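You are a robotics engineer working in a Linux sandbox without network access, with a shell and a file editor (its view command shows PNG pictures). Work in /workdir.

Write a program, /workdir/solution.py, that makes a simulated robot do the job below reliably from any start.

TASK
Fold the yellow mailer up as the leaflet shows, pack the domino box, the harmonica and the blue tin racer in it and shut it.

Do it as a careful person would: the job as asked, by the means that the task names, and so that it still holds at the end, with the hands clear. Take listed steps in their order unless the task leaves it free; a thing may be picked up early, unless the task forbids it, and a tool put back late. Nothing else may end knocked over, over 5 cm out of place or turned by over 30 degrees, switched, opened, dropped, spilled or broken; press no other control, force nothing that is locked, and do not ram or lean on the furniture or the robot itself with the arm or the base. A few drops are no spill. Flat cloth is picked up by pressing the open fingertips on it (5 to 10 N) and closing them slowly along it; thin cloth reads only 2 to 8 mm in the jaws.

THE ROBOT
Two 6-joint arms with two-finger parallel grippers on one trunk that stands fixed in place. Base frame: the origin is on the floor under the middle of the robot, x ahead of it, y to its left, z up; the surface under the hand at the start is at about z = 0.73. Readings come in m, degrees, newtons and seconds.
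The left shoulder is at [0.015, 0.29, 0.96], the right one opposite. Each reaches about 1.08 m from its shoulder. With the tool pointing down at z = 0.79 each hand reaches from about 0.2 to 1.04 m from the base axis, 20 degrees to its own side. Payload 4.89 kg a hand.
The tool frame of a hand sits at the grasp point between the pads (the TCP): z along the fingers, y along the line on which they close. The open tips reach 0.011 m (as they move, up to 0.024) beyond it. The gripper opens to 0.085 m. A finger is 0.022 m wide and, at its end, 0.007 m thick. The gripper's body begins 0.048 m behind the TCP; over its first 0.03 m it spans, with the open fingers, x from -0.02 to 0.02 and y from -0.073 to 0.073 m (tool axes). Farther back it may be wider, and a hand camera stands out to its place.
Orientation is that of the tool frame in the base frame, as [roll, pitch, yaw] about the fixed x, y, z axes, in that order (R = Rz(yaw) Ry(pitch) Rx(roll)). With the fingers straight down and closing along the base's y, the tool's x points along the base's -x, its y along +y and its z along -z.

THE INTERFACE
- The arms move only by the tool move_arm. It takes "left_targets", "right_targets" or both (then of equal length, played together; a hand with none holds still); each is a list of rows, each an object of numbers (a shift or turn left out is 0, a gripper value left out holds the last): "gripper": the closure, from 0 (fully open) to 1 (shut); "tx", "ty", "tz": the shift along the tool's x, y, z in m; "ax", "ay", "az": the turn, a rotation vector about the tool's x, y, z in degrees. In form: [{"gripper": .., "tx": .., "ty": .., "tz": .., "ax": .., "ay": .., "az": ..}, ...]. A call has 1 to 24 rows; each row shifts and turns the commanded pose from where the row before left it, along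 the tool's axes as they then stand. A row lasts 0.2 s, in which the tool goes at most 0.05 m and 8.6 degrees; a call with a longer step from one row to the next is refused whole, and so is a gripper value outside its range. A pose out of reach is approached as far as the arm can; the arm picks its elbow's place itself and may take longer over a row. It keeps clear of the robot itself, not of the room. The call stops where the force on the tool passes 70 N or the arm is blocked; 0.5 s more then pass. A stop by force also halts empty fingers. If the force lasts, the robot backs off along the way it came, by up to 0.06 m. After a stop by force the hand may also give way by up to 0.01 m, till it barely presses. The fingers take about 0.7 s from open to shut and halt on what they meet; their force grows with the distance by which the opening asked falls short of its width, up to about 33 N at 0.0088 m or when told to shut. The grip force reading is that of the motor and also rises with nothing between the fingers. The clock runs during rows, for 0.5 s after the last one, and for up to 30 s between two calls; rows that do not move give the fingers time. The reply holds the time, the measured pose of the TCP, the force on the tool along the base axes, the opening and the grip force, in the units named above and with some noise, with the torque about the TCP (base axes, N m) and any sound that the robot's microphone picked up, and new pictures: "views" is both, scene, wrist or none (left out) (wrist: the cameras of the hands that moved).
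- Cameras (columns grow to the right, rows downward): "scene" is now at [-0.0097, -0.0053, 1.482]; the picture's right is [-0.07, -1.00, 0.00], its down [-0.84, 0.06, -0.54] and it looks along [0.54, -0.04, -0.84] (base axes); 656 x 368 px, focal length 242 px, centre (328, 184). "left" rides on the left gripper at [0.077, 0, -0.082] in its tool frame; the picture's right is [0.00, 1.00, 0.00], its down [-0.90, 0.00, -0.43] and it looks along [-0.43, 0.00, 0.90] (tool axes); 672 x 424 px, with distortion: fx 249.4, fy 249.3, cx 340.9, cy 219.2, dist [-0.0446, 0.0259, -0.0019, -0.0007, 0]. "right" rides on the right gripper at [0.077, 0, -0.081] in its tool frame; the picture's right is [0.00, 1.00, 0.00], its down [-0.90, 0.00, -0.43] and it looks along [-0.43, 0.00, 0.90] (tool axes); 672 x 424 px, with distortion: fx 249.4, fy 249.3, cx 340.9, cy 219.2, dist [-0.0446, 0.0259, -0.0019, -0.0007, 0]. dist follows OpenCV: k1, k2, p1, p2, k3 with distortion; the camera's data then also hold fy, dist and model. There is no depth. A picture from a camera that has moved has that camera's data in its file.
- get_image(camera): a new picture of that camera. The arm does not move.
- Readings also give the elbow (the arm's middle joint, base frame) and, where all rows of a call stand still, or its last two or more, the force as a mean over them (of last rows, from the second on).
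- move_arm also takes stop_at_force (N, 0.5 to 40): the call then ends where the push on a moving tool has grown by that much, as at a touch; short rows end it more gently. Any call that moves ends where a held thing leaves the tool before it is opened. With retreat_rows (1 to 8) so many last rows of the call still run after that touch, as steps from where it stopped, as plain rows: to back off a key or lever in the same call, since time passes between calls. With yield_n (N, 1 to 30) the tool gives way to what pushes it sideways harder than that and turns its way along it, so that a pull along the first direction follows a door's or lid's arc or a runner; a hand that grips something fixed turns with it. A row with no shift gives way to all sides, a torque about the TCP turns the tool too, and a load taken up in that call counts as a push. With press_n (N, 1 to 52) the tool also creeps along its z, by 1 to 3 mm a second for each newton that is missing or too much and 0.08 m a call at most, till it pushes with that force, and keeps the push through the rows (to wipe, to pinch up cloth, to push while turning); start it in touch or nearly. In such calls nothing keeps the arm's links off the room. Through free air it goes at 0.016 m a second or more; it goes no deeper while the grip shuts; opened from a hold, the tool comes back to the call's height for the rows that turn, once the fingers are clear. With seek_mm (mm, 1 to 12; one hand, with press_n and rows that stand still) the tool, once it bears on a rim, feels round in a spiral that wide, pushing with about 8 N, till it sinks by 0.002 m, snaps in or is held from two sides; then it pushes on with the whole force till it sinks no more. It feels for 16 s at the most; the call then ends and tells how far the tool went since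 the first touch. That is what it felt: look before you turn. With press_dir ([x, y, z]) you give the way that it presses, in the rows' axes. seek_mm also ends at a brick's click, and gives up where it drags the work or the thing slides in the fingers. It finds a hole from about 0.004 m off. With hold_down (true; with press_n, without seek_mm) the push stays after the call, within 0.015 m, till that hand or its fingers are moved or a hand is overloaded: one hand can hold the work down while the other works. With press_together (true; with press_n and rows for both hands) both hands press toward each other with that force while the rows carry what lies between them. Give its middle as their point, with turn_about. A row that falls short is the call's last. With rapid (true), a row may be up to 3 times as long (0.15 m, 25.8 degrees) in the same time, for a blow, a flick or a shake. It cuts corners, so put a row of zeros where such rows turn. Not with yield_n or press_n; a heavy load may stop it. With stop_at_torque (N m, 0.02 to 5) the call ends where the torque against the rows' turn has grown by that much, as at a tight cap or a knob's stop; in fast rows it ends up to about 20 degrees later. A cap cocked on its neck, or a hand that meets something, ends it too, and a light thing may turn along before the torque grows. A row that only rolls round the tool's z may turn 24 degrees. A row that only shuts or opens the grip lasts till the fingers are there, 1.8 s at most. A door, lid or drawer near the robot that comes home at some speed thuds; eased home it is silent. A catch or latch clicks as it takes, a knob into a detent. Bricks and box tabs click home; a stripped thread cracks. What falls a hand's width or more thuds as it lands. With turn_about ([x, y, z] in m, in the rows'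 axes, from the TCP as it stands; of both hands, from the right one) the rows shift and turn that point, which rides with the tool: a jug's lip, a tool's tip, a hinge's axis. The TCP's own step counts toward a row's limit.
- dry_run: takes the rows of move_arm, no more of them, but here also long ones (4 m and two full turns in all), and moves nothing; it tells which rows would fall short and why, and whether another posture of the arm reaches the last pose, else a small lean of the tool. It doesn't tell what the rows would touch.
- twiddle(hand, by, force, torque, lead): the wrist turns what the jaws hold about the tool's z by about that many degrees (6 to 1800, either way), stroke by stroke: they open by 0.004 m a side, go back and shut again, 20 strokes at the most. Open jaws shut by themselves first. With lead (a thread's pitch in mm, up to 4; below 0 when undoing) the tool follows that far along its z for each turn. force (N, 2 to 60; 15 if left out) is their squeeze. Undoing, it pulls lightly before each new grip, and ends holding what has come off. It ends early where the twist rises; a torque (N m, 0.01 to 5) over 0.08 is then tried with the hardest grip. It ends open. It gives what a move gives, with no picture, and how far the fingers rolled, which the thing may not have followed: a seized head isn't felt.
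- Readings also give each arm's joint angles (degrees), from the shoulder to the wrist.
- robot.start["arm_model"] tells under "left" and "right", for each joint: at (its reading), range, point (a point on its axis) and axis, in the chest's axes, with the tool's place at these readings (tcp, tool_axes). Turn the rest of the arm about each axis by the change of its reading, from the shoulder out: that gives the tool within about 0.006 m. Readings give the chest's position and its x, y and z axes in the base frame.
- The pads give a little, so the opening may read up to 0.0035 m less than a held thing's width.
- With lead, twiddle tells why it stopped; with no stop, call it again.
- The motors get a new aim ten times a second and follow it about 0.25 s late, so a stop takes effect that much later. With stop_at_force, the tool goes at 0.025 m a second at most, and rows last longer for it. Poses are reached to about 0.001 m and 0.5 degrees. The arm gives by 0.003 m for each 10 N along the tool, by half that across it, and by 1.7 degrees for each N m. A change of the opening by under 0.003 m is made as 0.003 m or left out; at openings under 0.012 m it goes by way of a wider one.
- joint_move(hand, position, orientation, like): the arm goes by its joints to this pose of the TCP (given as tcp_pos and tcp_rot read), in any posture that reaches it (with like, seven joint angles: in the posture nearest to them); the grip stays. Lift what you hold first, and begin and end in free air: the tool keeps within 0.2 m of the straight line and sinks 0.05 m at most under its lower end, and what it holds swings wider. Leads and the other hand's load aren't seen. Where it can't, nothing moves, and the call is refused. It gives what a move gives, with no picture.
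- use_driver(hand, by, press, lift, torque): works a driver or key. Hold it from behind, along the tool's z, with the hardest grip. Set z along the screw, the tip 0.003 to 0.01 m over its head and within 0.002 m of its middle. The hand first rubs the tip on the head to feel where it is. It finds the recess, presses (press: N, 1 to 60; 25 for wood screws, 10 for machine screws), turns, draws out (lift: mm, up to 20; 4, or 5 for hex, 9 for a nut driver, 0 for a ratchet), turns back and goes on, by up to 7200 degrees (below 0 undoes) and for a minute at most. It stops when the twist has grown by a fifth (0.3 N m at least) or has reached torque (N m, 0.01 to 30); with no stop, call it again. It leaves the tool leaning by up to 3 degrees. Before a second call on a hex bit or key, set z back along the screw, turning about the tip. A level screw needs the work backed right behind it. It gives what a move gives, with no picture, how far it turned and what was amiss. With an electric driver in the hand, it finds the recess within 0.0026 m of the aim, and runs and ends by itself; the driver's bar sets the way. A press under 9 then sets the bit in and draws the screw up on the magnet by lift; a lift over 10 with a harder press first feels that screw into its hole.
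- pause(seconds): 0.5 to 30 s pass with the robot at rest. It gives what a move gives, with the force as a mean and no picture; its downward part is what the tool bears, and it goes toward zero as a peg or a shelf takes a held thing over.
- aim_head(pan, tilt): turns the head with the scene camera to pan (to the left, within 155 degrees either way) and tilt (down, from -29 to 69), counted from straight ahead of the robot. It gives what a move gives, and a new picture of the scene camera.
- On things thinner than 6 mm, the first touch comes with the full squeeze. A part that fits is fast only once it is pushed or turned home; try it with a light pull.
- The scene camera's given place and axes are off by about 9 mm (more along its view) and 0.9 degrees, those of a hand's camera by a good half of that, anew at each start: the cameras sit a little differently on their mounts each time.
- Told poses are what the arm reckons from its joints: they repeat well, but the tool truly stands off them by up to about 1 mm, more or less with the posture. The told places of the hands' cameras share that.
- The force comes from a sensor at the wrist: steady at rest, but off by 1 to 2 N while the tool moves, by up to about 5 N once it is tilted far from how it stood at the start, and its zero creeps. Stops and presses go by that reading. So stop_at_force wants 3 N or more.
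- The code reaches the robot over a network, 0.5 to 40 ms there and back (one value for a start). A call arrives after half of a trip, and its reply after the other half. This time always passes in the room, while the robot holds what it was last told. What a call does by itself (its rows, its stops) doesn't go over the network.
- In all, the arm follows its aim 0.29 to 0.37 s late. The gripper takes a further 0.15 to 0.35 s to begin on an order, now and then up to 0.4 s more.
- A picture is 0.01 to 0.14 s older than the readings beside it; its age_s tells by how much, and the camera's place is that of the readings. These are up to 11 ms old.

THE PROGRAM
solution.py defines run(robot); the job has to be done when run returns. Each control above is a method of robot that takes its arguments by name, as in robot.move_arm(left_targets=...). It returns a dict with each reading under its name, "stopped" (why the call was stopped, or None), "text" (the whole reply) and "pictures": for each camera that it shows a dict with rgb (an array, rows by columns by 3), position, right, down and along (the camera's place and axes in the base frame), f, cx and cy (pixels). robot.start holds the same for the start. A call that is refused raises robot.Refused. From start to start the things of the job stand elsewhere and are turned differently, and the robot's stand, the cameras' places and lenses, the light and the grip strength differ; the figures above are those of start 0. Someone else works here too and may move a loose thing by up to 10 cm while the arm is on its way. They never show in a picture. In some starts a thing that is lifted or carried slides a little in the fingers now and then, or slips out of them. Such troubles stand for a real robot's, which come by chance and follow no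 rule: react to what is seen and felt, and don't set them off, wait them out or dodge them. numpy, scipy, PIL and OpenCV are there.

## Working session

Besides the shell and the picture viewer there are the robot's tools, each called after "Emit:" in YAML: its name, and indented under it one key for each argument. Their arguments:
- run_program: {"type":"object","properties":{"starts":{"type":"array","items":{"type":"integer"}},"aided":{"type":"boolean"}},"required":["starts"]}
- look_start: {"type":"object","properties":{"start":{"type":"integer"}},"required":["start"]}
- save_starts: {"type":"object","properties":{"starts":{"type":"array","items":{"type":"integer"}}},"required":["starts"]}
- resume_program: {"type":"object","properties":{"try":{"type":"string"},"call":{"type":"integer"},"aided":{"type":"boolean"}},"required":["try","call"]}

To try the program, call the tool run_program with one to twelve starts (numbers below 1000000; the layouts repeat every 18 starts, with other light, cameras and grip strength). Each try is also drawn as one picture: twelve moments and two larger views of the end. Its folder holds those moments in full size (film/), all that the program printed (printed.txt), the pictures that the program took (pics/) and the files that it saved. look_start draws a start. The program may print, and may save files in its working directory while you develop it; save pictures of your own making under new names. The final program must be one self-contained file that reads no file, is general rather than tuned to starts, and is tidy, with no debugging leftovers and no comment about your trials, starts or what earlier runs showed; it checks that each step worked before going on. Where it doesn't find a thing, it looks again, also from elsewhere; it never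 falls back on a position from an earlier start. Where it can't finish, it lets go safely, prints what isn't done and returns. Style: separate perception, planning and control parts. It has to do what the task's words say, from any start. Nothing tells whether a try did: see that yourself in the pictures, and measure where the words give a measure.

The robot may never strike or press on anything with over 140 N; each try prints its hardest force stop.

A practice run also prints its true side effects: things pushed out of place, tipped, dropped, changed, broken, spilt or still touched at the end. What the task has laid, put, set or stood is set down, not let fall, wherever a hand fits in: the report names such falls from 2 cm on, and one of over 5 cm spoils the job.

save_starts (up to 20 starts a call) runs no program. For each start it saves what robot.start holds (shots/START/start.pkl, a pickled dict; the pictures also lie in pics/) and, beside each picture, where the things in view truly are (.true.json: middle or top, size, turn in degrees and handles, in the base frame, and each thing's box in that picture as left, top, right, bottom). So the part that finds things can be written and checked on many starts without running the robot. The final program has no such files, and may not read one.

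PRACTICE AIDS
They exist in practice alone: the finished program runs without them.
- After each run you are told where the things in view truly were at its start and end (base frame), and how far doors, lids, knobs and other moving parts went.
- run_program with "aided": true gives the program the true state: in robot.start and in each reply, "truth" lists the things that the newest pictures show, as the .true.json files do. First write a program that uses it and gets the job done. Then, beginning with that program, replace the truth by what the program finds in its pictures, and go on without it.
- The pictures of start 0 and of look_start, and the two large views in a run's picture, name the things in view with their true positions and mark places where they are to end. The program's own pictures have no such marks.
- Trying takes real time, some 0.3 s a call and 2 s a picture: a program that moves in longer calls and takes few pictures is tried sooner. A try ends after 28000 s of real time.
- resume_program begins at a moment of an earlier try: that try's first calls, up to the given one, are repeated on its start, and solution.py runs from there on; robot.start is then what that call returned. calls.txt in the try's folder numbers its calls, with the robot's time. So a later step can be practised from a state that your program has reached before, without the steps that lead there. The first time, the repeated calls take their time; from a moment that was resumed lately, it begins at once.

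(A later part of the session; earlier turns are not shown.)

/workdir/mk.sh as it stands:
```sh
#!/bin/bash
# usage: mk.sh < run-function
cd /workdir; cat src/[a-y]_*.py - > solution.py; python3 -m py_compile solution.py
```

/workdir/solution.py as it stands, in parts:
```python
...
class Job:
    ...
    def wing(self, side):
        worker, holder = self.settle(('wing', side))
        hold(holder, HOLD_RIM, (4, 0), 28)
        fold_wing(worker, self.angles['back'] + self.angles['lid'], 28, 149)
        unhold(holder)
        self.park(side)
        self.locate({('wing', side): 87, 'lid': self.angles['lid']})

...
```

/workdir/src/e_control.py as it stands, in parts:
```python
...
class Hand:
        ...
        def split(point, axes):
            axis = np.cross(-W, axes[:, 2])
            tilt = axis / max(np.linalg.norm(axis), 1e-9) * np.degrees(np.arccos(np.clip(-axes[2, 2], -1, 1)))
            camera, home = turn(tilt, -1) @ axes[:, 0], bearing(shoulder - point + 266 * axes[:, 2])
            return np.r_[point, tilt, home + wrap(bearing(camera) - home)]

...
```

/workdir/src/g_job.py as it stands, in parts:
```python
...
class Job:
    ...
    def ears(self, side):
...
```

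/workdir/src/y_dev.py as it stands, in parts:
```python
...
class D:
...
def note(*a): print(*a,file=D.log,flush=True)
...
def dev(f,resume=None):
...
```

```bash
cd /workdir && cat src/e_control.py src/f_moves.py
```

```text
# ---------------------------------------------------------------- control: the hands

STIFFNESS = 2.9


class Rig:
    """The robot, its last readings, the poses last asked of its hands, and the mailer's frame."""

    def __init__(self, robot):
        self.robot, self.reply, self.frame = robot, robot.start, Frame(450, 0, -90)
        self.aims = {name: self.measured(name) for name in HANDS.values()}
        self.tares = {name: np.zeros(3) for name in HANDS.values()}

    def pair(self, side):
        """The hand on a side, and the other one, both moved as if that side were the right."""
        return Hand(self, side, side), Hand(self, -side, side)

    def measured(self, name):
        R = Rotation.from_euler('xyz', self.reply[name + '_tcp_rot'], degrees=True).as_matrix()
        return 1000 * np.array(self.reply[name + '_tcp_pos']) + R[:, 2] * TIP, R

    def force(self, name):
        return np.array(self.reply[name + '_contact_force']) - self.tares[name]

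    def cut(self, name, stops, step, angle):
        """Cuts the way through stops, each (point, orientation, opening or None), into short steps."""
        (p, R), steps = self.aims[name], []
        for new_p, new_R, opening in stops:
            twist = turn_between(R, new_R)
            count = max(1, int(np.ceil(max(np.linalg.norm(new_p - p) / step, np.linalg.norm(twist) / angle) - 1e-6)))
            steps += [(p + (new_p - p) * k / count, R @ turn(twist, k / count), opening) for k in range(1, count + 1)]
            p, R = new_p, new_R
        return steps

    def play(self, name, steps, **options):
        """Plays steps in one call. Tells why it was stopped, if it was."""
        (p, R), rows = self.aims[name], []
        for new_p, new_R, opening in steps:
            shift = R.T @ (new_p - new_R[:, 2] * TIP - p + R[:, 2] * TIP) / 1000
            rows.append(dict(zip(('tx', 'ty', 'tz', 'ax', 'ay', 'az'), map(float, (*shift, *turn_between(R, new_R))))))
            if opening is not None:
                rows[-1]['gripper'] = float(np.clip(1 - opening / 85, 0, 1))
            p, R = new_p, new_R
        try:
            self.reply = self.robot.move_arm(**{name + '_targets': rows}, **options)
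        except self.robot.Refused as refusal:
            raise Failed(f'a move was refused: {refusal}')
        self.aims[name] = p, R
        if self.reply['stopped']:
            self.aims = {hand: self.measured(hand) for hand in self.aims}
        return self.reply['stopped']

    def follow(self, name, stops, step=44.0, angle=8.5, carrying=False, **options):
        """Moves a hand through stops of the base frame. Tells whether a touch that was asked for ended the move."""
        steps, other = self.cut(name, stops, step, angle), next(hand for hand in self.aims if hand != name)
        resting = self.aims[other]
        while steps:
            stopped = self.play(name, steps[:24], **options)
            if stopped and 'left the tool' in stopped:
                if carrying:
                    raise Slipped('it slipped from the fingers')
                self.follow(other, [(*resting, None)], step=5)
                row = re.search(r'row (\d+)', stopped)
                steps = self.cut(name, steps[int(row.group(1)) - 1 if row else 0:], step, angle)
                continue
            if stopped and 'stop_at_force' in options:
                return True
            if stopped:
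                raise Failed(f'the {name} hand was stopped: {stopped}')
            steps = steps[24:]
            if self.lags(name):
                self.play(name, [(*self.aims[name], None)] * 2)
            if self.lags(name):
                self.aims[name] = self.measured(name)
                raise Failed(f'the {name} hand fell short')
        return False

    def lags(self, name):
        (p, R), (aim, aim_R), load = self.measured(name), self.aims[name], np.linalg.norm(self.force(name))
        return np.linalg.norm(p - aim) > 9 + load / 1.5 or np.linalg.norm(turn_between(R, aim_R)) > 4 + load / 8

    def wait(self, seconds):
        self.reply = self.robot.pause(seconds=seconds)


class Hand:
    """The left (-1) or right (1) hand, moved in the mailer's frame (side 1) or in its mirror image (side -1)."""

    def __init__(self, rig, arm, side):
        self.rig, self.arm, self.name = rig, arm, HANDS[arm]
        self.mirror, self.flip = vec(side, 1, 1), vec(1, side, 1)

    def to_base(self, p, R, opening=None):
        frame = self.rig.frame
        return frame.to_base(p * self.mirror), frame.axes @ (self.mirror[:, None] * R * self.flip), opening

    def from_base(self, p, R):
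        frame = self.rig.frame
        return frame.from_base(p) * self.mirror, self.mirror[:, None] * (frame.axes.T @ R) * self.flip

    def pose(self):
        return self.from_base(*self.rig.measured(self.name))

    def aim(self):
        return self.from_base(*self.rig.aims[self.name])

    def force(self):
        return self.rig.force(self.name) @ self.rig.frame.axes * self.mirror

    def opening(self):
        return 1000 * self.rig.reply[self.name + '_gripper_width']

    def reaches(self, pose, margin=0.0):
        return in_reach(self.arm, *self.to_base(*pose)[:2], margin)

    def go(self, *stops, **options):
        return self.rig.follow(self.name, [self.to_base(*stop) for stop in stops], **options)

    def grip(self, opening):
        self.go((*self.aim(), opening), self.aim(), self.aim())

    def swing(self, p, R, opening=None):
        """Stops on a straight line to a pose, along which the wrist rolls the way that keeps it from its stop."""
        def split(point, axes):
            axis = np.cross(-W, axes[:, 2])
            tilt = axis / max(np.linalg.norm(axis), 1e-9) * np.degrees(np.arccos(np.clip(-axes[2, 2], -1, 1)))
            camera, home = turn(tilt, -1) @ axes[:, 0], bearing(shoulder - point + 266 * axes[:, 2])
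            return np.r_[point, tilt, home + wrap(bearing(camera) - home)]

        shoulder = self.from_base(SHOULDER * (1, -self.arm, 1), UPRIGHT)[0]
        a, b = split(*self.aim()), split(np.asarray(p, float), R)
        count = int(max(np.linalg.norm(b[:3] - a[:3]) / 43, np.linalg.norm(b[3:] - a[3:]) / 8.2)) + 1
        return [(x[:3], turn(x[3:6], 1) @ lean(0, 0, x[6]), opening) for x in np.linspace(a, b, count + 1)[1:]]

    def fly(self, p, R, opening=None, then=()):
        """Moves through free air, and at the end takes the readings as the hand's aim and as its zero of force."""
        stops = [*self.swing(p, R, opening), *then]
        self.go(*stops, stops[-1], stops[-1], stops[-1])
        self.rig.aims[self.name] = self.rig.measured(self.name)
        self.rig.tares[self.name] = np.array(self.rig.reply[self.name + '_contact_force'])

    def wait(self, seconds):
        self.rig.wait(seconds)


# ---------------------------------------------------------------- control: the moves

def hold(hand, pose, push=(0, 0), force=40):
    """Presses the shut tip on the card, with a push along the table."""
    (p, R), wanted = pose, vec(-push[0], -push[1], force)
    hand.fly(*backed(pose, 110), 0, then=[(p + W * 6, R)])
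    aim = p - wanted / STIFFNESS
    hand.go((p, R), (aim, R), step=4)
    for _ in range(3):
        missing = wanted - hand.force()
        if np.linalg.norm(missing) < 4:
            break
        aim = aim - np.clip(missing / 3.3, -6, 6)
        hand.go((aim, R), step=4)
    if hand.force()[2] < force / 2 or abs(hand.pose()[0][2] - p[2]) > 7:
        raise Failed('the holding hand did not find the card where it should be')


def unhold(hand):
    pose = hand.pose()[0] + W * 6, hand.aim()[1]
    hand.go(shifted(pose, -W * 6), pose, backed(pose, 110))


def bear(hand, aim, R, force):
    """Goes to an aim that lies under what the hand touches, and on till it bears down with the force."""
    for _ in range(4):
        hand.go((aim, R), step=2.5)
        missing = force - hand.force()[2]
        if missing < 3:
            break
        aim = aim - W * min(missing / 2.6, 6)


def insist(hand, p, R):
    """Leans on, against the arm's give, till the tip really is at a point."""
    for _ in range(3):
        error = p - hand.pose()[0]
        if np.linalg.norm(error) < 1 or np.linalg.norm(hand.force()) > 30:
            break
        hand.go((hand.aim()[0] + error, R), step=3)


def pinch(hand):
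    hand.grip(0)
    if not 1.2 < hand.opening() < 7:
        raise Failed('the fingers shut without card between them')


def pry(hand, flap):
    """Presses the side of the tip on a flat flap's edge and takes the edge up by friction."""
    beside = prying(flap, depth=-6)
    hand.fly(*shifted(beside, W * 90), 0, then=[shifted(beside, W * 4)])
    for force in flap.force + vec(0, 3, 5, 7):
        depth = (force - 5) / STIFFNESS
        hand.go(beside, prying(flap, depth=-2), prying(flap, depth=depth), step=3)
        for _ in range(5):
            missing = force - hand.force() @ flap.out
            if abs(missing) < 2:
                break
            depth += np.clip(missing / 3.2, -3, 4)
            hand.go(prying(flap, depth=depth), step=3)
        hand.go(*[prying(flap, angle, depth) for angle in (3, 6, 9, 12, 16, 20, 25)])
        if hand.force() @ flap.out > 6:
            break
        hand.go(shifted(beside, W * 30), shifted(beside, W * 4))
    else:
        raise Failed('a flap would not lift')
    hand.go(*[prying(flap, angle, depth) for angle in np.linspace(30, flap.top, 8)])
    pose = hand.pose()[0], flap.tool
    hand.go(pose, shifted(pose, flap.out * 2 + W * 12))


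def scoop(hand, crease, out, length, R):
    """Stands a flap that slopes up on end between the open fingers, and pinches it."""
    def around(angle, opening):
        return (crease + out * (length * cosd(angle) + CARD / 2 - opening / 2)
                + W * (length * sind(angle) - 26 - shortening(opening)), R, opening)

    p = crease + out * (length - 24)
    hand.fly(p + W * (length + 22), R, 60, then=[(p + W * 10, R)])
    hand.go(*[around(angle, 60) for angle in (42, 54, 65, 75)], step=20)
    hand.go(around(80, 45), around(85, 30), around(88, 15), (crease + W * (length - 25), R, 0), step=10)
    pinch(hand)


def push_front(hand, angle):
    """Folds the front wall, which slopes up, over to an angle, so that it springs back to upright."""
    hand.fly(vec(30, -150, 75), UPRIGHT, 0, then=[(vec(30, -150, 20), UPRIGHT)])
    hand.go((vec(30, -125, 22), UPRIGHT), (vec(30, -100, 37), UPRIGHT), step=25)
    hand.go(*map(behind_front, np.linspace(70, angle + 2.5, 9)), step=14)
    insist(hand, *behind_front(angle))
    hand.wait(8)
    hand.go(*map(behind_front, (140, 122, 105, 87, 70)), (vec(30, -110, 50), UPRIGHT), (vec(60, -110, 130), UPRIGHT), step=25)


def swing_lid(hand, start):
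    """Swings the lid and the back wall up by the pinched tuck flap, and lets go."""
    hand.go(*map(swinging_lid, [a for a in (8, 16, 26, 38, 52, 66, 80, 95, 110, 125, 138) if a > start]), step=27)
    hand.wait(3)
    hand.go(*map(swinging_lid, (125, 110, 95, 80)), step=30)
    hand.grip(60)
    hand.go(shifted(swinging_lid(80), W * 60), (vec(200, 110, 280), swinging_lid(80)[1], 0))


def push_back(hand, angle):
    """Folds the back wall over to an angle from under the lid, so that it springs back to upright."""
    R = BESIDE_LID[1]
    hand.fly(*BESIDE_LID, 0, then=[(vec(-20, 150, 45), R)])
    hand.go((vec(-45, 110, 45), R), behind_back(75), step=14)
    hand.go(*map(behind_back, np.linspace(90, angle + 1, 8)), step=7)
    insist(hand, *behind_back(angle))
    hand.wait(8)
    hand.go(*map(behind_back, (140, 122, 105, 87, 75)), (vec(-20, 155, 40), R), step=25)
    hand.go(BESIDE_LID, shifted(BESIDE_LID, vec(10, -90, 90)))


def push_ear(hand, end):
    """Folds an ear over so far that it springs back to square. Tells whether it was felt."""
    R = behind_ear(end, 0)[1]
    hand.fly(vec(210, 120 * end, 73), R, 0, then=[(vec(140, 120 * end, 13), R)])
    hand.go(behind_ear(end, -25, 50), behind_ear(end, -12, 46), *[behind_ear(end, a) for a in range(0, 156, 11)], step=14)
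    hand.wait(6)
    felt = np.linalg.norm(hand.force())
    hand.go(*[behind_ear(end, a) for a in (135, 115, 95, 75)], (vec(150, 10 * end, 25), R), (vec(200, 0, 70), R))
    return felt > 1


def raise_side(hand):
    """Stands the outer wall up by the pinched inner one, and lets go."""
    def carried(angle):
        return vec(103.2 + 72 * cosd(angle), 0, 32 + 72 * sind(angle)), UPRIGHT

    hand.go(*map(carried, np.linspace(15, 88, 7)), step=16)
    top = carried(88)
    hand.go((*shifted(top, U * 20), 62), shifted(top, U * 25), shifted(top, U * 25), shifted(top, vec(50, 0, 50)))


def roll_side(hand, tightness):
    """Rolls the inner wall over and down between the fingers, and presses its tabs into the floor's slots."""
    def jaws(outward, up, opening=62):
        return vec(outward + opening / 2, 0, up - shortening(opening)), UPRIGHT, opening

    def over(outer, inner):
        return jaws(111 + 72 * cosd(outer) + 50 * cosd(inner) + 1.25 * sind(inner), 1 + 72 * sind(outer) + 50 * sind(inner))

    hand.fly(*jaws(212, 145), then=[jaws(212, 80)])
    hand.go(over(45, 67), over(60, 84), over(74, 103), step=14)
    hand.go(over(82, 122), over(84, 140), over(84, 160), jaws(66, 74, 58), step=9)
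    hand.go(jaws(66, 60, 52), jaws(69, 48, 44), jaws(76, 38, 33), jaws(85, 32, 22), step=4)
    p, R = vec(100, -25, 17), lean(28, 90, -90)
    hand.go((p - U * 2, R, 17), step=5, angle=5)
    hand.go((p, R, tightness), (p, R), (p, R))
    bear(hand, p + vec(0, -3.5, -20), R, 50)
    hand.wait(2)
    pose = hand.pose()[0] + W * 4, R
    hand.go(pose, step=4)
    hand.grip(50)
    hand.go(shifted(pose, W * 100))


def fold_wing(hand, lid, start, angle):
    """Pinches a wing and folds it over to an angle, so that it springs back to square."""
    def at(wing):
        return on_wing(np.interp(wing, (start, 150), (lid, max(lid, 65))), wing)

    hand.fly(*backed(at(start), 65), 85)
    hand.go(at(start), step=20)
    pinch(hand)
    hand.go(*map(at, np.linspace(start, angle, 19)[1:]))
    hand.wait(8)
    hand.go(*map(at, np.linspace(angle, 90, 10)[1:]))
    hand.grip(50)
    hand.go(backed(at(90), 70))


def fold_tuck(hand, lid, start):
    """Pinches the tuck flap and breaks its crease in."""
    def at(flap):
        return on_tuck(np.interp(flap, (start, 104), (lid, 40)), flap)

    hand.fly(*backed(at(start), 60), 80)
    hand.go(at(start), step=20)
    pinch(hand)
    hand.go(*map(at, np.linspace(start, 104, 12)[1:]))
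    hand.wait(3)
    hand.go(*map(at, np.linspace(104, 60, 7)[1:]))
    hand.grip(50)
    hand.go(backed(at(60), 65))


def shut_lid(hand, lid):
    """Brings the lid over with one finger, bends the tuck flap in with the other, and presses the lid home."""
    first = astride(on_lid(lid - 7, 8), -40, 85)
    hand.fly(*backed(first, 70), then=[first])
    hand.go(*[astride(on_lid(a, np.interp(a, (60, 110), (8, 27))), -40, 85) for a in np.linspace(lid, 118, 12)], step=16)
    hand.go(*[astride(on_lid(118, 27), -40, opening) for opening in (75, 62, 50, 50, 50)])
    hand.go(*[on_corner(*state) for state in ((122, 62, 30), (128, 72, 31), (134, 84, 32), (140, 96, 33),
                                              (146, 110, 34), (152, 111, 34), (158, 110, 34))], step=4, angle=3)
    hand.go(*[astride(on_lid(158, 48), 20, opening) for opening in (60, 72, 85, 85)])
    press_lid(hand, 158)


def press_lid(hand, start):
    for angle in np.linspace(start, 182, 5)[1:]:
        hand.go(astride(on_lid(angle, 42), np.interp(angle, (158, 182), (20, 10)), 85), step=4, angle=4)
        if hand.force()[2] > 14:
            break
    hand.wait(5)
    pose = hand.aim()
    hand.go(shifted(pose, W * 20), step=7)
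    hand.go(shifted(pose, W * 110))


def tow(hand, flat, du, dv, dyaw):
    """Slides the mailer: flat, under the pressing finger tips, and else by its pinched front wall."""
    p, R = TOW_FLAT if flat else TOW_WALL
    hand.fly(p + W * 90, R, 85 if flat else 40, then=[(p + W * 8, R)])
    if flat:
        bear(hand, p - W * 7, R, 25)
    else:
        hand.go((p, R))
        pinch(hand)
    p = hand.aim()[0]
    hand.go(*[(turn(W, dyaw * k) @ p + vec(du, dv, 0) * k, turn(W, dyaw * k) @ R) for k in np.linspace(0, 1, 9)[1:]],
            step=10, angle=4)
    if not flat:
        hand.grip(40)
    hand.go(shifted(hand.aim(), W * 100))


def pick(hand, p, direction, width):
    R, p = lean(0, 0, -90 + wrap(direction + 90, 180)), p + W * (6 - shortening(width))
    hand.fly(p + W * 90, R, min(width + 26, 85))
    hand.go((p, R), step=25)
    hand.grip(0)
    hand.go((p + W * 20, R), (p + W * 105, R), step=20, carrying=True)


def place(hand, u, tilt, width):
    R = lean(tilt, 180, -90)
    p = vec(u, 4, MAT + CARD + width / 2 * abs(sind(tilt))) - R[:, 2] * (6 - shortening(width))
    hand.go(*hand.swing(vec(225, 0, 110), UPRIGHT), backed((p, R), 88), step=30, carrying=True)
    hand.go(backed((p, R), -4), step=5, stop_at_force=4, carrying=True)
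    hand.grip(width + 8)
    hand.go(backed(hand.aim(), 25), backed(hand.aim(), 110), step=20)
```

```bash
cd /workdir && cat src/g_job.py src/y_dev.py
```

```text
# ---------------------------------------------------------------- the job

class Job:
    def __init__(self, robot):
        self.rig, self.eyes, self.angles, self.room = Rig(robot), Eyes(robot), {}, None

    def park(self, side=1):
        worker, holder = self.rig.pair(side)
        worker.fly(*PARK, 0)
        holder.fly(*OTHER_PARK, 0)

    def survey(self):
        """Finds the blank and what stands round it, and how the cameras sit."""
        for arm in HANDS:
            self.rig.pair(arm)[0].fly(vec(480, 20, 250), UPRIGHT, 0)
        self.rig.robot.aim_head(pan=0, tilt=55)
        views = self.eyes.look('scene')
        self.rig.frame = find_blank(views[0])
        self.park()
        views += self.eyes.look('left', 'right')
        self.rig.frame = fit(views, search(views[1:], self.rig.frame, Shape({}), 44, 6), {}, cameras=MOUNT_ERRORS)[0]
        for arm in HANDS:
            self.rig.pair(arm)[0].fly(vec(150, 110, 190), lean(0, 0, 35))
        views += self.eyes.look('left', 'right')
        self.rig.frame = fit(views, self.rig.frame, {}, cameras=MOUNT_ERRORS)[0]
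        self.room = Room(views[0], self.rig.frame)
        self.park()

    def locate(self, expected={}, cameras=()):
        self.angles.update(expected)
        self.views = self.eyes.look(*cameras)
        self.rig.frame, self.angles, self.share = fit(self.views, self.rig.frame, self.angles, list(expected))

    def settle(self, name):
        """Slides the mailer, if need be, to where a stage can be worked. Returns the working and the holding hand."""
        stages = list(STAGES.values())[list(STAGES).index(name):]
        for _ in range(4):
            places = Places(self.rig.frame, self.room)
            side = places.side_for(stages[0])
            if side:
                return self.rig.pair(side)
            move = places.best(stages)
            if move is None:
                break
            flat, target = self.angles.get('front', 0) < 60, self.rig.frame.moved(*move)
            grip = TOW_FLAT if flat else TOW_WALL
            ease = {arm: sum(in_reach(arm, frame.to_base(grip[0] * (arm, 1, 1)), frame.axes @ (grip[1] * vec(arm, 1, 1)[:, None]), margin)
                             for frame in (self.rig.frame, target) for margin in (0, 20, 40, 60)) for arm in HANDS}
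            arm = max(ease, key=ease.get)
            self.rig.pair(arm)[1].fly(vec(-260, 20, 185), UPRIGHT)
            tow(self.rig.pair(arm)[0], flat, *move * (arm, 1, arm))
            self.rig.frame = target
            self.park(arm)
            self.locate()
        raise Failed('there is no place within reach to work on the mailer')

    def front(self):
        worker, holder = self.settle('front')
        hold(holder, HOLD_BEHIND, (0, -12), 45)
        pry(worker, FRONT_FLAP)
        push_front(worker, 154.5)
        unhold(holder)
        self.park(worker.arm)
        self.locate({'front': 90})

    def swing(self):
        worker, holder = self.settle('swing')
        hold(holder, HOLD_LID, (0, 12), 45)
        pry(worker, TUCK_FLAP)
        scoop(worker, TUCK_FLAP.crease, V, 58, lean(0, 0, 0))
        unhold(holder)
        hold(holder, HOLD_SIDE, force=45)
        swing_lid(worker, 0)
        unhold(holder)
        self.park(worker.arm)
        self.locate({'back': 70, 'lid': 0, 'flap': 5})

    def back(self):
        worker, holder = self.settle('back')
        hold(holder, HOLD_UNDER_LID, (0, 6), 45)
        push_back(worker, 159)
        unhold(holder)
        self.park(worker.arm)
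        self.locate({'back': 88, 'lid': -44, 'flap': 5})

    def ears(self, side):
        worker, holder = self.settle(('ears', side))
        hold(holder, HOLD_FLOOR)
        push_ear(worker, -1)
        push_ear(worker, 1)
        unhold(holder)
        self.park(side)
        self.locate({('ear', side, -1): 88, ('ear', side, 1): 88})

    def wall(self, side):
        worker, holder = self.settle(('wall', side))
        hold(holder, HOLD_FLOOR, (7, 0))
        pry(worker, SIDE_FLAP)
        scoop(worker, vec(175.3, 0, 0), U, 64, UPRIGHT)
        raise_side(worker)
        self.locate({('outer', side): 45, ('top', side): 15, ('inner', side): 10})
        roll_side(worker, 9)
        unhold(holder)
        self.park(side)
        self.angles.update({('outer', side): 90, ('top', side): 90, ('inner', side): 90})
        self.locate({'lid': self.angles['lid']})

    def wing(self, side):
        worker, holder = self.settle(('wing', side))
        hold(holder, HOLD_RIM, (4, 0), 28)
        fold_wing(worker, self.angles['back'] + self.angles['lid'], 28, 149)
        unhold(holder)
        self.park(side)
        self.locate({('wing', side): 87, 'lid': self.angles['lid']})

    def lid(self):
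        worker, holder = self.settle('lid')
        hold(holder, HOLD_RIM, (4, 0), 28)
        fold_tuck(worker, self.angles['back'] + self.angles['lid'], 28)
        worker.fly(*PARK, 0)
        self.locate({'flap': 57, 'lid': -45})
        shut_lid(worker, self.angles['back'] + self.angles['lid'])
        unhold(holder)
        self.park(worker.arm)
        self.angles.update({'flap': 90, ('wing', -1): 90, ('wing', 1): 90})
        self.locate({'lid': 90})


np.set_printoptions(precision=1,suppress=True,linewidth=200)
import inspect,pickle,time
def _things(r):
    t=r.get('truth',[]); return t['things'] if isinstance(t,dict) else t
def _key(n):
    w=n[14:].split(); s={'left':-1,'right':1}.get(w[0]); n=' '.join(w[1:] if s else w)
    return {'front wall':'front','back wall':'back','lid':'lid','tuck flap':'flap','front ear':('ear',s,-1),'back ear':('ear',s,1),'outer wall':('outer',s),'wall top':('top',s),'inner wall':('inner',s),'lid wing':('wing',s)}[n]
def _ab(k): return k if isinstance(k,str) else k[0][:3]+''.join('-+'[x>0] for x in k[1:])
class D:
    log=open('log.txt','w'); T={}; ang={}; calls=0; rig=None; looks=[]; job=None; pics=[]
def note(*a): print(*a,file=D.log,flush=True)
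class Spy:
    def __init__(s,r): s.r=r; s.start=r.start; s.Refused=r.Refused
    def __getattr__(s,n):
        def f(**k):
            r=getattr(s.r,n)(**k); D.calls+=1
            for x in _things(r):
                D.T[x['name']]=x
                if 'now' in x: D.ang[_key(x['name'])]=x['now']
            return r
        return f
_go=Hand.go
def go(s,*a,**k):
    tag=[f.function for f in inspect.stack(0)[1:5] if f.function not in('go','fly','grip')][0]; old=dict(D.ang)
    try: return _go(s,*a,**k)
    finally:
        (p,R),(c,C)=s.pose(),s.aim(); r=s.rig.reply
        note(f"#{D.calls} {tag[:10]:10s} {r['clock']:.0f} {s.name[0]}",p,'e',p-c,'%.1f'%np.linalg.norm(turn_between(R,C)),'F',s.force().round(0),'w%.0f'%s.opening(),(r['stopped'] or '')[:70],' '.join(l for l in r['text'].split('\n') if 'sound' in l or 'heard' in l or 'short' in l)[:140],' '.join(f'{_ab(k)}={v:.0f}' for k,v in D.ang.items() if abs(v-old.get(k,0))>1.5))
Hand.go=go
def true_frame():
    m=D.T.get('yellow mailer')
    return m and Frame(*(1000*np.array(m['centre'][:2])),m['yaw'])
_look=Eyes.look
def look(s,*c):
    v=_look(s,*c); D.pics=[dict(camera=x.camera,rgb=np.uint8(x.rgb),position=x.position/1000,right=x.axes[0],down=x.axes[1],along=x.axes[2],f=x.focal[0],fy=x.focal[1],cx=x.centre[0],cy=x.centre[1],dist=x.distortion) for x in v]
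    j=D.job; f=j.rig.frame; t=true_frame()
    pickle.dump(dict(pics=D.pics,tag=[x.function for x in inspect.stack(0)[1:5]],mounts={k:m.copy() for k,m in s.mounts.items()},frame=(*f.origin[:2],f.yaw),angles=dict(j.angles),true=t and (*t.origin[:2],t.yaw),true_angles=dict(D.ang),things=dict(D.T)),open(f'look{D.calls:03d}.pkl','wb'))
    return v
Eyes.look=look
def state(j):
    f=j.rig.frame; pickle.dump(dict(frame=(*f.origin[:2],f.yaw),angles=j.angles,mounts=j.eyes.mounts,room=j.room and j.room.__dict__,extra={k:v for k,v in j.__dict__.items() if k in('packed',)}),open(f'state{D.calls:03d}.pkl','wb'))
_locate=Job.locate
def locate(s,*a,**k):
    old=dict(s.angles); t0=time.process_time(); r=_locate(s,*a,**k); t=true_frame(); f=s.rig.frame
    note(f"== #{D.calls} {inspect.stack(0)[1].function} at {f.origin[0]:.0f},{f.origin[1]:.0f},{f.yaw:.0f}",*(('err',f.from_base(t.origin)[:2],'%.1f'%(t.yaw-f.yaw)) if t else ()),'share %.2f cpu %.1f'%(s.share,time.process_time()-t0),' '.join(f"{_ab(k)}={v:.0f}/{D.ang.get(k,np.nan):.0f}" for k,v in s.angles.items() if old.get(k)!=v or abs(v-D.ang.get(k,v))>4))
    state(s); return r
Job.locate=locate
def dev(f,resume=None):
    def run(robot):
        j=D.job=Job(Spy(robot))
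        if resume:
            s=pickle.loads(bytes.fromhex(resume[1])); D.calls=resume[0]; j.rig.frame=Frame(*s['frame']); j.angles=s['angles']; j.eyes.mounts=s['mounts']; j.__dict__.update(s['extra'])
            j.room=Room.__new__(Room); j.room.__dict__=s['room']
        try: f(j)
        except Failed as e: print('FAILED',e); note('FAILED',e); j.eyes.look()
    return run
def true_pack(j):
    h=j.rig.pair(1)[0]; j.rig.pair(1)[1].fly(vec(-260,0,185),UPRIGHT)
    for n,u,t,w in (('harmonica',-56,-15,28),('blue tin racer',56,12,24),('domino box',-2,0,50)):
        for k in range(3):
            try:
                x=D.T[n]; p=j.rig.frame.from_base(1000*np.array(x['centre'])); d=x['yaw']-j.rig.frame.yaw; R=lean(0,0,-90+wrap(d+90,180))
                h.fly(vec(240,0,150),UPRIGHT,85); h.fly(p*(1,1,0)+W*150,R,85); j.eyes.look('right','scene'); x=D.T[n]; p=j.rig.frame.from_base(1000*np.array(x['centre'])); d=x['yaw']-j.rig.frame.yaw
                pick(h,p,d,w); j.eyes.look('right'); place(h,u,t,w); break
            except Slipped: note('slipped')
    j.park(); j.locate()
```

```bash
cd /workdir && tail -n 14 runs/040_start6/log.txt | cut -c1-220; echo; tail -n 8 runs/040_start1/log.txt | cut -c1-220; echo; tail -n 10 runs/040_start17/log.txt | cut -c1-220; grep -E '^(==|FAILED)' runs/040_start6/log.txt | cut -c1-200; tail -n 5 runs/040_start6/calls.txt | cut -c1-400; tail -n 5 runs/040_start17/calls.txt | cut -c1-400
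```

```text
#251 place      502 r [-2.9  4.  15.7] e [0. 0. 0.] 0.0 F [-0.  0.  1.] w50 stopped in row 19 (right hand): the force on the tool changed by as mu  
#252 place      504 r [-2.9  4.  15.8] e [0.  0.  0.1] 0.0 F [ 0. -0.  0.] w58   
#253 place      506 r [ -2.4   3.7 125.8] e [ 0.3 -0.6  0.1] 0.0 F [ 0. -0. -1.] w58   
#254 park       508 r [185.4  39.8 184.9] e [ 0.4 -0.2 -0.1] 0.5 F [ 0. -0.  0.] w0   
#255 park       510 l [-184.9   40.   184.4] e [ 0.1 -0.  -0.6] 0.1 F [-1. -1. -0.] w0   
== #258 true_pack at 452,105,-94 err [1.2 1.9] 0.8 share 0.72 cpu 0.1 lid=-36/-43 flap=-4/5 ear+-=17/90 ear--=39/90
#259 hold       514 l [-107.8  -25.5   72.7] e [ 0.2 -0.5  0.6] 0.2 F [-0.  1.  0.] w0   
#260 hold       516 l [-107.3  -24.2   64.6] e [-0.7  0.8  8.2] 0.6 F [-0. -6. 24.] w0   
#261 hold       517 l [-106.9  -24.2   64.6] e [-1.4  2.6  9.3] 0.6 F [-2. -2. 26.] w0   
#262 fold_wing  520 r [168.   91.9 166.4] e [0.6 0.2 0.3] 0.4 F [ 0.  2. -0.] w85   
#263 fold_wing  521 r [116.2  92.6 125.2] e [-0.5 -0.6 -0.1] 0.4 F [ 1. -1. -1.] w85   
#264 pinch      523 r [116.1  93.3 125.1] e [-0.6  0.1 -0.3] 0.4 F [ 1.  1. -1.] w3   win+=28 lid=-38
#266 fold_wing  528 r [ 73.   75.9 134.8] e [0. 0. 0.] 0.0 F [ 5. -1.  2.] w3   win+=138 lid=-27
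FAILED the right hand fell short

#296 hold       582 l [-108.5  -25.4   71.5] e [-0.5 -0.4 -0.5] 0.1 F [ 0. -0.  0.] w0   
#297 hold       584 l [-107.1  -24.9   64.8] e [-0.5  0.1  8.4] 0.9 F [-1. -6. 27.] w0   
#298 hold       584 l [-107.1  -24.9   64.8] e [-1.3  2.   8.8] 0.9 F [-3. -1. 26.] w0   
#299 fold_wing  587 r [167.8  98.5 164.1] e [ 0.4 -0.6  0.5] 0.1 F [ 1.  1. -0.] w85   
#300 fold_wing  589 r [116.7  97.4 122.2] e [-0.  -0.1 -0.6] 0.1 F [ 0.  0. -0.] w85   
#301 pinch      591 r [116.3  97.6 122.6] e [-0.4  0.1 -0.3] 0.2 F [-2.  0. -0.] w3   win+=27
#303 fold_wing  596 r [ 73.3  76.3 135.1] e [0. 0. 0.] 0.0 F [4. 0. 1.] w3   lid=-27 win+=138
FAILED the right hand fell short

#94 push_back  197 l [225.8  60.7 149.7] e [ 0.8  0.7 -0.3] 0.2 F [ 0.  1. -0.] w0   ear-+=-40
#95 unhold     198 r [-87.  -32.9 116.3] e [ 0.3 -0.2  0.1] 0.2 F [ 1.  0. -0.] w0   
#96 park       204 l [185.4  41.2 185.2] e [0.4 1.2 0.2] 0.1 F [1. 1. 0.] w0   
#97 park       206 r [-184.7   40.4  184.9] e [ 0.3  0.4 -0.1] 0.2 F [ 0. -0. -0.] w0   
== #100 back at 392,149,-104 err [-0.4 -0.8] 0.3 share 0.63 cpu 0.4 back=87/87 lid=-41/-42 flap=2/5
#101 hold       211 l [-25.9  -8.6  12.8] e [-0.9 -0.6  0.5] 0.4 F [ 1. -1.  0.] w0   
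#102 hold       213 l [-25.   -8.4   6.5] e [-0.  -0.4 14. ] 0.5 F [ 3. -7. 45.] w0   
#103 hold       214 l [-25.   -8.4   6.4] e [-0.9  1.8 12.5] 0.7 F [-1. -3. 40.] w0   
#105 push_ear   216 r [ 207.4 -102.4   85.9] e [0. 0. 0.] 0.0 F [-2. -0.  0.] w0   
FAILED the right hand fell short
== #17 whole at 454,100,-93 err [0.5 0.7] 0.1 share 0.84 cpu 0.1 
== #42 front at 453,100,-93 err [0.7 0.7] 0.0 share 0.80 cpu 0.2 front=92/90
== #72 swing at 452,102,-93 err [-0.1  1. ] 0.3 share 0.77 cpu 0.3 back=72/71 lid=0/1 flap=3/6
== #91 back at 451,103,-93 err [0.7 1.1] 0.6 share 0.65 cpu 0.4 back=87/88 lid=-38/-42 flap=-4/5
== #108 ears at 451,103,-93 err [1.1 0.9] 0.6 share 0.58 cpu 0.3 front=92/85 flap=-4/5 ear+-=17/92 ear++=90/90
== #125 ears at 451,103,-93 err [1.1 0.8] 0.7 share 0.63 cpu 0.4 front=92/84 back=87/81 flap=-4/5 ear+-=17/92 ear--=39/91 ear-+=88/89
== #144 wall at 450,105,-94 err [1.4 2.3] 0.6 share 0.53 cpu 0.4 front=92/84 back=87/81 flap=-4/5 ear+-=17/91 ear--=39/91 out-=39/87 top-=2/1 inn-=32/28
== #170 wall at 452,106,-93 err [1.8 1.1] 0.0 share 0.72 cpu 0.3 front=92/88 lid=-38/-42 flap=-4/5 ear+-=17/91 ear--=39/90
== #188 wall at 453,104,-93 err [0.4 1.4] 0.2 share 0.52 cpu 0.4 front=92/88 lid=-38/-42 flap=-4/5 ear+-=17/91 ear--=39/90 out+=41/89 top+=1/1 inn+=33/30
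== #213 wall at 452,105,-94 err [1.2 1.6] 0.8 share 0.73 cpu 0.2 lid=-36/-43 flap=-4/5 ear+-=17/90 ear--=39/90
== #258 true_pack at 452,105,-94 err [1.2 1.9] 0.8 share 0.72 cpu 0.1 lid=-36/-43 flap=-4/5 ear+-=17/90 ear--=39/90
FAILED the right hand fell short
265 527.4 s move_arm
266 528.4 s move_arm
267 528.4 s get_image
268 528.5 s get_image
269 528.5 s get_image
104 215.3 s move_arm
105 216.4 s move_arm
106 216.4 s get_image
107 216.5 s get_image
108 216.5 s get_image
```

```bash
cd /workdir && ls runs/040_start6 runs/040_start6/film; cat tmp/off.py; cat tmp/mont.py; tail -5 solution.py
```

```text
runs/040_start6:
calls.txt
film
film.png
log.txt
look004.pkl
look008.pkl
look012.pkl
look017.pkl
look042.pkl
look072.pkl
look091.pkl
look108.pkl
look125.pkl
look144.pkl
look170.pkl
look188.pkl
look213.pkl
look218.pkl
look223.pkl
look231.pkl
look236.pkl
look244.pkl
look249.pkl
look258.pkl
look269.pkl
pics
printed.txt
solution.py
state017.pkl
state042.pkl
state072.pkl
state091.pkl
state108.pkl
state125.pkl
state144.pkl
state170.pkl
state188.pkl
state213.pkl
state258.pkl

runs/040_start6/film:
00_0s.png
01_31s.png
02_58s.png
03_97s.png
04_125s.png
05_183s.png
06_222s.png
07_294s.png
08_347s.png
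09_437s.png
10_487s.png
11_528s.png
import sys,pickle,json,time,glob,os; sys.path.insert(0,'/workdir')
from solution import *
def lv(path,mounts):
    path=path[:-4] if path.endswith('.png') else path
    d=json.load(open(path+'.json')); d['rgb']=cv2.imread(path+'.png')[:,:,::-1]; c=path.split('_')[-1]
    return View(c,d,mounts[c])
def zm(): return {c:np.zeros(6) for c in ('scene','left','right')}
def ortho(v,frame,ur,vr,s,w):
    Uu,Vv=np.meshgrid(np.arange(ur[0],ur[1],1/s),np.arange(vr[1],vr[0],-1/s))
    px=v.project(frame.to_base(np.stack([Uu,Vv,Uu*0+w],-1))).astype(np.float32)
    return cv2.remap(v.rgb,px,None,cv2.INTER_CUBIC)
def draw(v,frame,angles,s=1):
    im=cv2.resize(np.uint8(v.rgb[:,:,::-1]),None,fx=s,fy=s,interpolation=cv2.INTER_CUBIC); sh=Shape(angles)
    n,f,px,nr=v.silhouette(frame,sh); o=v.edges(px,nr,3)
    for p,e in zip(px,o): cv2.circle(im,tuple(np.int32((p+.5)*s)),1,(0,0,255) if not abs(e)<1.5 else (255,0,0),-1)
    return im
import sys,cv2,numpy as np
ims=[cv2.imread(f) for f in sys.argv[2:]]; n=int(sys.argv[1]); H=max(i.shape[0] for i in ims); Wd=max(i.shape[1] for i in ims)
ims=[cv2.copyMakeBorder(i,0,H-i.shape[0],0,Wd-i.shape[1],0) for i in ims]
while len(ims)%n: ims.append(ims[0]*0)
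cv2.imwrite('/workdir/tmp/a.png',np.vstack([np.hstack(ims[k:k+n]) for k in range(0,len(ims),n)]))
            except Slipped: note('slipped')
    j.park(); j.locate()
def whole(j):
    j.survey(); j.locate(); j.front(); j.swing(); j.back(); j.ears(1); j.ears(-1); j.wall(-1); j.wall(1); true_pack(j); j.wing(1); j.wing(-1); j.lid()
run=dev(whole)
```

```bash
cd /workdir && python3 tmp/mont.py 2 runs/040_start6/film/11_528s.png runs/040_start17/film/11_*.png && python3 -c "
import cv2; print(cv2.imread('tmp/a.png').shape)"
cat > res.sh <<'E'
#!/bin/bash
# usage: res.sh RUN CALL  < body of f(j)
cd /workdir; H=$(python3 - <<P
import pickle,zlib
print(zlib.compress(open('runs/$1/state%03d.pkl'%int('$2'),'rb').read(),9).hex())
P
)
{ cat; echo; echo "run=dev(f,($2,'$H'))"; } | ./mk.sh
E
chmod +x res.sh; sed -i 's/pickle.loads(bytes.fromhex(resume\[1\]))/pickle.loads(zlib.decompress(bytes.fromhex(resume[1])))/; s/^import inspect,pickle,time/import inspect,pickle,time,zlib/' src/y_dev.py
./res.sh 040_start6 258 <<'E'
def f(j):
    try: j.wing(1)
    except Failed:
        print(j.rig.reply['text'])
E
ls -la solution.py
```

```text
(400, 1280, 3)
-rw-r--r-- 1 agent agent 446308 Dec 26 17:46 solution.py
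```

View /workdir/tmp/a.png

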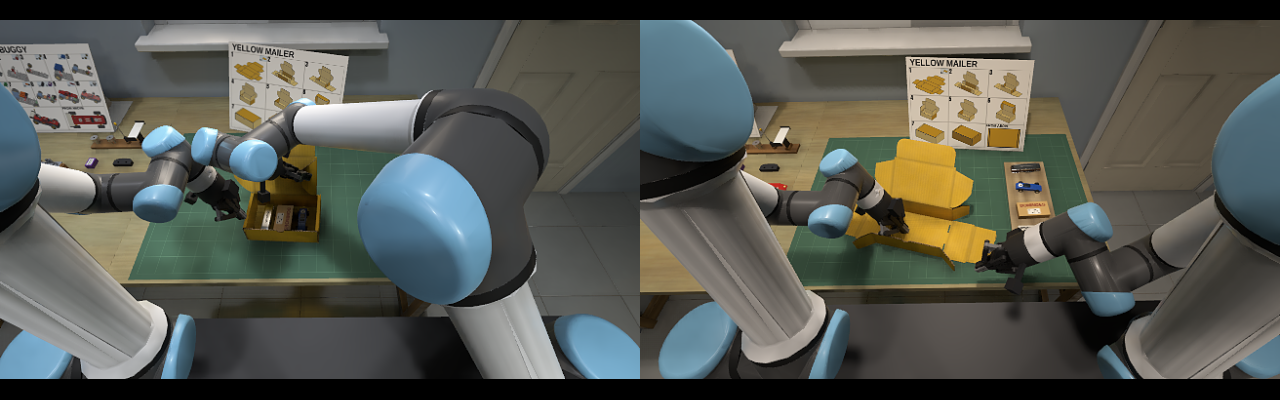

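Emit:
resume_program:
  try: "040_start6"
  call: 258
  aided: true

```text
start 6: the program ran to its end; ended at 529 s after 8 calls; force stops 0; side effects: toy box right dust is still touched; toy box left side is still touched; toy box left roll is still touched; picture: runs/041_start6/film.png
truly, at the start (base frame, m): yellow mailer middle [0.455, 0.099, 0.731], turned -93.0 degrees; domino box middle [0.377, -0.25, 0.748], turned -103.0 degrees; yellow mailer inside top [0.459, 0.099, 0.733], turned -93.0 degrees; harmonica middle [0.541, -0.297, 0.748], turned -102.0 degrees; blue tin racer middle [0.464, -0.275, 0.748], turned -112.0 degrees; yellow mailer back wall middle [0.549, 0.094, 0.731], turned to -0.0 degrees (shut 90.0, open 0.0); yellow mailer lid middle [0.641, 0.09, 0.731], turned to -0.0 degrees (shut 90.0, open 0.0); yellow mailer left back ear middle [0.554, 0.222, 0.731], turned to 0.0 degrees (shut 90.0, open 0.0); yellow mailer left lid wing middle [0.648, 0.206, 0.731], turned to 0.0 degrees (shut 90.0, open 0.0); yellow mailer tuck flap middle [0.73, 0.085, 0.731], turned to -0.0 degrees (shut 90.0, open 0.0); yellow mailer right lid wing middle [0.636, -0.027, 0.731], turned to 0.0 degrees (shut 90.0, open 0.0); yellow mailer right back ear middle [0.541, -0.033, 0.731], turned to 0.0 degrees (shut 90.0, open 0.0); yellow mailer left outer wall middle [0.462, 0.235, 0.731], turned to 0.0 degrees (shut 90.0, open 0.0); yellow mailer left wall top middle [0.464, 0.271, 0.731], turned to 0.0 degrees (shut 90.0, open 0.0); yellow mailer right outer wall middle [0.448, -0.037, 0.731], turned to 0.0 degrees (shut 90.0, open 0.0); yellow mailer left inner wall middle [0.465, 0.306, 0.731], turned to 0.0 degrees (shut 90.0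, open 0.0)
truly, at the end (base frame, m): yellow mailer middle [0.454, 0.104, 0.732], turned -94.0 degrees; domino box middle [0.456, 0.108, 0.744], turned 176.0 degrees; yellow mailer inside top [0.458, 0.103, 0.734], turned -94.0 degrees; harmonica middle [0.462, 0.159, 0.744], turned 175.0 degrees; blue tin racer middle [0.455, 0.052, 0.744], turned 176.0 degrees; yellow mailer right lid wing middle [0.521, 0.026, 0.859], turned to 137.8 degrees (shut 90.0, open 0.0); yellow mailer left wall top middle [0.46, 0.203, 0.796], turned to 90.2 degrees (shut 90.0, open 0.0); yellow mailer left outer wall middle [0.46, 0.207, 0.764], turned to 90.4 degrees (shut 90.0, open 0.0); yellow mailer left inner wall middle [0.46, 0.2, 0.764], turned to 89.1 degrees (shut 90.0, open 0.0); yellow mailer lid middle [0.54, 0.099, 0.851], turned to -27.2 degrees (shut 90.0, open 0.0); yellow mailer left back ear middle [0.493, 0.202, 0.762], turned to 90.0 degrees (shut 90.0, open 0.0); yellow mailer tuck flap middle [0.577, 0.097, 0.932], turned to 4.5 degrees (shut 90.0, open 0.0); yellow mailer right wall top middle [0.448, 0.004, 0.798], turned to 89.1 degrees (shut 90.0, open 0.0); yellow mailer left lid wing middle [0.547, 0.215, 0.851], turned to 0.3 degrees (shut 90.0, open 0.0); yellow mailer back wall middle [0.514, 0.1, 0.765], turned to 91.2 degrees (shut 90.0, open 0.0); yellow mailer right back ear middle [0.481, 0.002, 0.763], turned to 89.6 degrees (shut 90.0, open 0.0)
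truly, parts that move: yellow mailer back wall turns from 90 (shut) to 0 (open) degrees: -0 at the start, -0.1 to 159.5 on the way, 91.2 at the end; yellow mailer lid turns from 90 (shut) to 0 (open) degrees: -0 at the start, -81.9 to 5.8 on the way, -27.2 at the end; yellow mailer left back ear turns from 90 (shut) to 0 (open) degrees: 0 at the start, -73.3 to 151.5 on the way, 90 at the end; yellow mailer left lid wing turns from 90 (shut) to 0 (open) degrees: 0 at the start, 0 to 0.5 on the way, 0.3 at the end; yellow mailer tuck flap turns from 90 (shut) to 0 (open) degrees: -0 at the start, -31.2 to 91.3 on the way, 4.5 at the end; yellow mailer right lid wing turns from 90 (shut) to 0 (open) degrees: 0 at the start, -3.4 to 137.8 on the way, 137.8 at the end; yellow mailer right back ear turns from 90 (shut) to 0 (open) degrees: 0 at the start, -73.3 to 152.4 on the way, 89.6 at the end; yellow mailer left outer wall turns from 90 (shut) to 0 (open) degrees: 0 at the start, 0 to 90.9 on the way, 90.4 at the end
clock: 528.6
left_tcp_pos: [0.4354, 0.2226, 0.817]
left_tcp_rot: [179.6, 20.5, 86.2]
left_contact_force: [-0.8, 5.9, 24.5]
left_mean force: [-0.8, 5.83, 24.39]
left_torque: [-0.42, 0.09, 0.02]
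left_gripper_width: 0.0
left_gripper_force: 13.6
left_joint angles: [-3.3, 8.8, 0.0, 139.2, 145.7, 69.6, -97.5]
left_elbow: [0.1259, 0.4169, 1.38]
right_tcp_pos: [0.5162, 0.0432, 0.8811]
right_tcp_rot: [-154.4, 40.7, 149.1]
right_contact_force: [2.7, -5.0, 0.2]
right_mean force: [2.65, -5.01, 0.41]
right_torque: [-0.63, -0.18, -0.12]
right_gripper_width: 0.0028
right_gripper_force: 18.2
right_joint angles: [47.7, 42.6, 0.0, 75.6, 94.1, 131.4, 97.4]
right_elbow: [0.2478, -0.2024, 1.273]
right joints allow a turn about the tool's z of: [70.0, -270.0]
chest position: [-0.0005, -0.0001, 0.9601]
chest axes: [[1.0, 0.0, 0.0003], [0.0, 1.0, 0.0002], [-0.0003, -0.0002, 1.0]]
head pan, tilt: [0.0, 55.0]
```

```bash
cd /workdir && python3 - <<'E'
s=open('src/y_dev.py').read()
s=s.replace("""r=getattr(s.r,n)(**k); D.calls+=1
""","""r=getattr(s.r,n)(**k); D.calls+=1
            ex=[l for l in r.get('text','').split('\\n') if l.strip() and not re.match(r'(clock|left_|right_|chest |head pan|truth|left joints allow|right joints allow)',l)]
            if ex and n!='get_image': note('   >>',n,' | '.join(ex)[:400])
""")
s=s.replace(""",' '.join(l for l in r['text'].split('\\n') if 'sound' in l or 'heard' in l or 'short' in l)[:140]""","")
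s=s.replace("""room=j.room and j.room.__dict__""","""room=j.room and {k:np.uint8(np.clip(v,0,120)) if v.ndim==2 else v for k,v in j.room.__dict__.items()}""")
s=s.replace("""j.room.__dict__=s['room']""","""j.room.__dict__={k:np.float32(v) for k,v in s['room'].items()}""")
open('src/y_dev.py','w').write(s)
E
./res.sh 040_start17 100 <<'E'
def f(j):
    try: j.ears(1)
    except Failed:
        print(j.rig.reply['text'])
E
```

```text
(no output)
```

Emit:
resume_program:
  try: "040_start17"
  call: 100
  aided: true

```text
start 17: the program ran to its end; ended at 216 s after 5 calls; force stops 0; side effects: toy box is still touched; picture: runs/042_start17/film.png
truly, at the start (base frame, m): yellow mailer middle [0.417, 0.101, 0.731], turned -89.0 degrees; domino box middle [0.452, -0.212, 0.748], turned -88.0 degrees; yellow mailer inside top [0.421, 0.101, 0.733], turned -89.0 degrees; harmonica middle [0.622, -0.214, 0.748], turned -87.0 degrees; blue tin racer middle [0.542, -0.213, 0.748], turned -97.0 degrees; posting board middle [0.522, -0.213, 0.734], turned -91.0 degrees; yellow mailer back wall middle [0.511, 0.102, 0.731], turned to -0.0 degrees (shut 90.0, open 0.0); yellow mailer lid middle [0.603, 0.104, 0.731], turned to -0.0 degrees (shut 90.0, open 0.0); yellow mailer left lid wing middle [0.602, 0.22, 0.731], turned to 0.0 degrees (shut 90.0, open 0.0); yellow mailer left back ear middle [0.507, 0.23, 0.731], turned to 0.0 degrees (shut 90.0, open 0.0); yellow mailer right lid wing middle [0.606, -0.012, 0.731], turned to 0.0 degrees (shut 90.0, open 0.0); yellow mailer right back ear middle [0.511, -0.025, 0.731], turned to 0.0 degrees (shut 90.0, open 0.0); yellow mailer tuck flap middle [0.692, 0.105, 0.731], turned to -0.0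 degrees (shut 90.0, open 0.0); yellow mailer right inner wall middle [0.42, -0.106, 0.731], turned to 0.0 degrees (shut 90.0, open 0.0); yellow mailer left outer wall middle [0.415, 0.237, 0.731], turned to 0.0 degrees (shut 90.0, open 0.0); yellow mailer right outer wall middle [0.419, -0.035, 0.731], turned to 0.0 degrees (shut 90.0, open 0.0)
truly, at the end (base frame, m): yellow mailer middle [0.392, 0.15, 0.731], turned -104.0 degrees; domino box middle [0.452, -0.212, 0.748], turned -88.0 degrees; yellow mailer inside top [0.395, 0.149, 0.733], turned -104.0 degrees; harmonica middle [0.622, -0.214, 0.748], turned -87.0 degrees; blue tin racer middle [0.542, -0.213, 0.748], turned -97.0 degrees; yellow mailer front wall middle [0.332, 0.165, 0.764], turned to 89.8 degrees (shut 90.0, open 0.0); yellow mailer back wall middle [0.453, 0.134, 0.764], turned to 87.3 degrees (shut 90.0, open 0.0); yellow mailer left outer wall middle [0.425, 0.282, 0.731], turned to 0.0 degrees (shut 90.0, open 0.0); yellow mailer left front ear middle [0.346, 0.287, 0.763], turned to -35.3 degrees (shut 90.0, open 0.0); yellow mailer right front ear middle [0.286, 0.05, 0.763], turned to -35.3 degrees (shut 90.0, open 0.0); yellow mailer left back ear middle [0.499, 0.247, 0.762], turned to -40.0 degrees (shut 90.0, open 0.0); yellow mailer left wall top middle [0.434, 0.316, 0.732], turned to -0.0 degrees (shut 90.0, open 0.0); yellow mailer right inner wall middle [0.341, -0.051, 0.732], turned to 0.1 degrees (shut 90.0, open 0.0); yellow mailer lid middle [0.495, 0.124, 0.839], turned to -41.9 degrees (shut 90.0, open 0.0); yellow mailer right wall top middle [0.349, -0.017, 0.732], turned to 0.4 degrees (shut 90.0, open 0.0); yellow mailer left lid wing middle [0.524, 0.236, 0.84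], turned to 0.5 degrees (shut 90.0, open 0.0)
truly, parts that move: yellow mailer back wall turns from 90 (shut) to 0 (open) degrees: -0 at the start, -0.1 to 159.1 on the way, 87.3 at the end; yellow mailer lid turns from 90 (shut) to 0 (open) degrees: -0 at the start, -82.7 to 6.1 on the way, -41.9 at the end; yellow mailer left lid wing turns from 90 (shut) to 0 (open) degrees: 0 at the start, 0 to 0.5 on the way, 0.5 at the end; yellow mailer left back ear turns from 90 (shut) to 0 (open) degrees: 0 at the start, -71.9 to 0.4 on the way, -40 at the end; yellow mailer right lid wing turns from 90 (shut) to 0 (open) degrees: 0 at the start, -3.5 to 0.6 on the way, -1.5 at the end; yellow mailer right back ear turns from 90 (shut) to 0 (open) degrees: 0 at the start, -71.9 to 0.2 on the way, -40 at the end; yellow mailer tuck flap turns from 90 (shut) to 0 (open) degrees: -0 at the start, -31.6 to 89.9 on the way, 4.7 at the end; yellow mailer right inner wall turns from 90 (shut) to 0 (open) degrees: 0 at the start, 0 to 0.1 on the way, 0.1 at the end
clock: 216.1
left_tcp_pos: [0.3924, 0.1842, 0.7587]
left_tcp_rot: [179.1, 22.1, 75.4]
left_contact_force: [-3.8, -1.6, 40.8]
left_mean force: [-3.86, -1.54, 40.82]
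left_torque: [0.18, -0.07, 0.07]
left_gripper_width: 0.0
left_gripper_force: 14.2
left_joint angles: [2.0, 18.7, 0.0, 143.3, 157.7, 68.2, -103.2]
left_elbow: [0.1962, 0.408, 1.3629]
right_tcp_pos: [0.241, -0.043, 0.8327]
right_tcp_rot: [138.2, -9.4, 169.5]
right_contact_force: [0.5, 2.4, 0.4]
right_mean force: [0.17, 2.43, 0.44]
right_torque: [-0.29, 0.04, 0.06]
right_gripper_width: 0.0
right_gripper_force: 18.7
right_joint angles: [21.1, 15.5, 0.0, 159.0, 192.8, 50.8, 41.7]
right_elbow: [0.163, -0.3728, 1.37]
right joints allow a turn about the tool's z of: [130.0, -210.0]
chest position: [-0.0006, -0.0002, 0.9598]
chest axes: [[1.0, 0.0, 0.0006], [0.0, 1.0, 0.0003], [-0.0006, -0.0003, 1.0]]
head pan, tilt: [0.0, 55.0]
```

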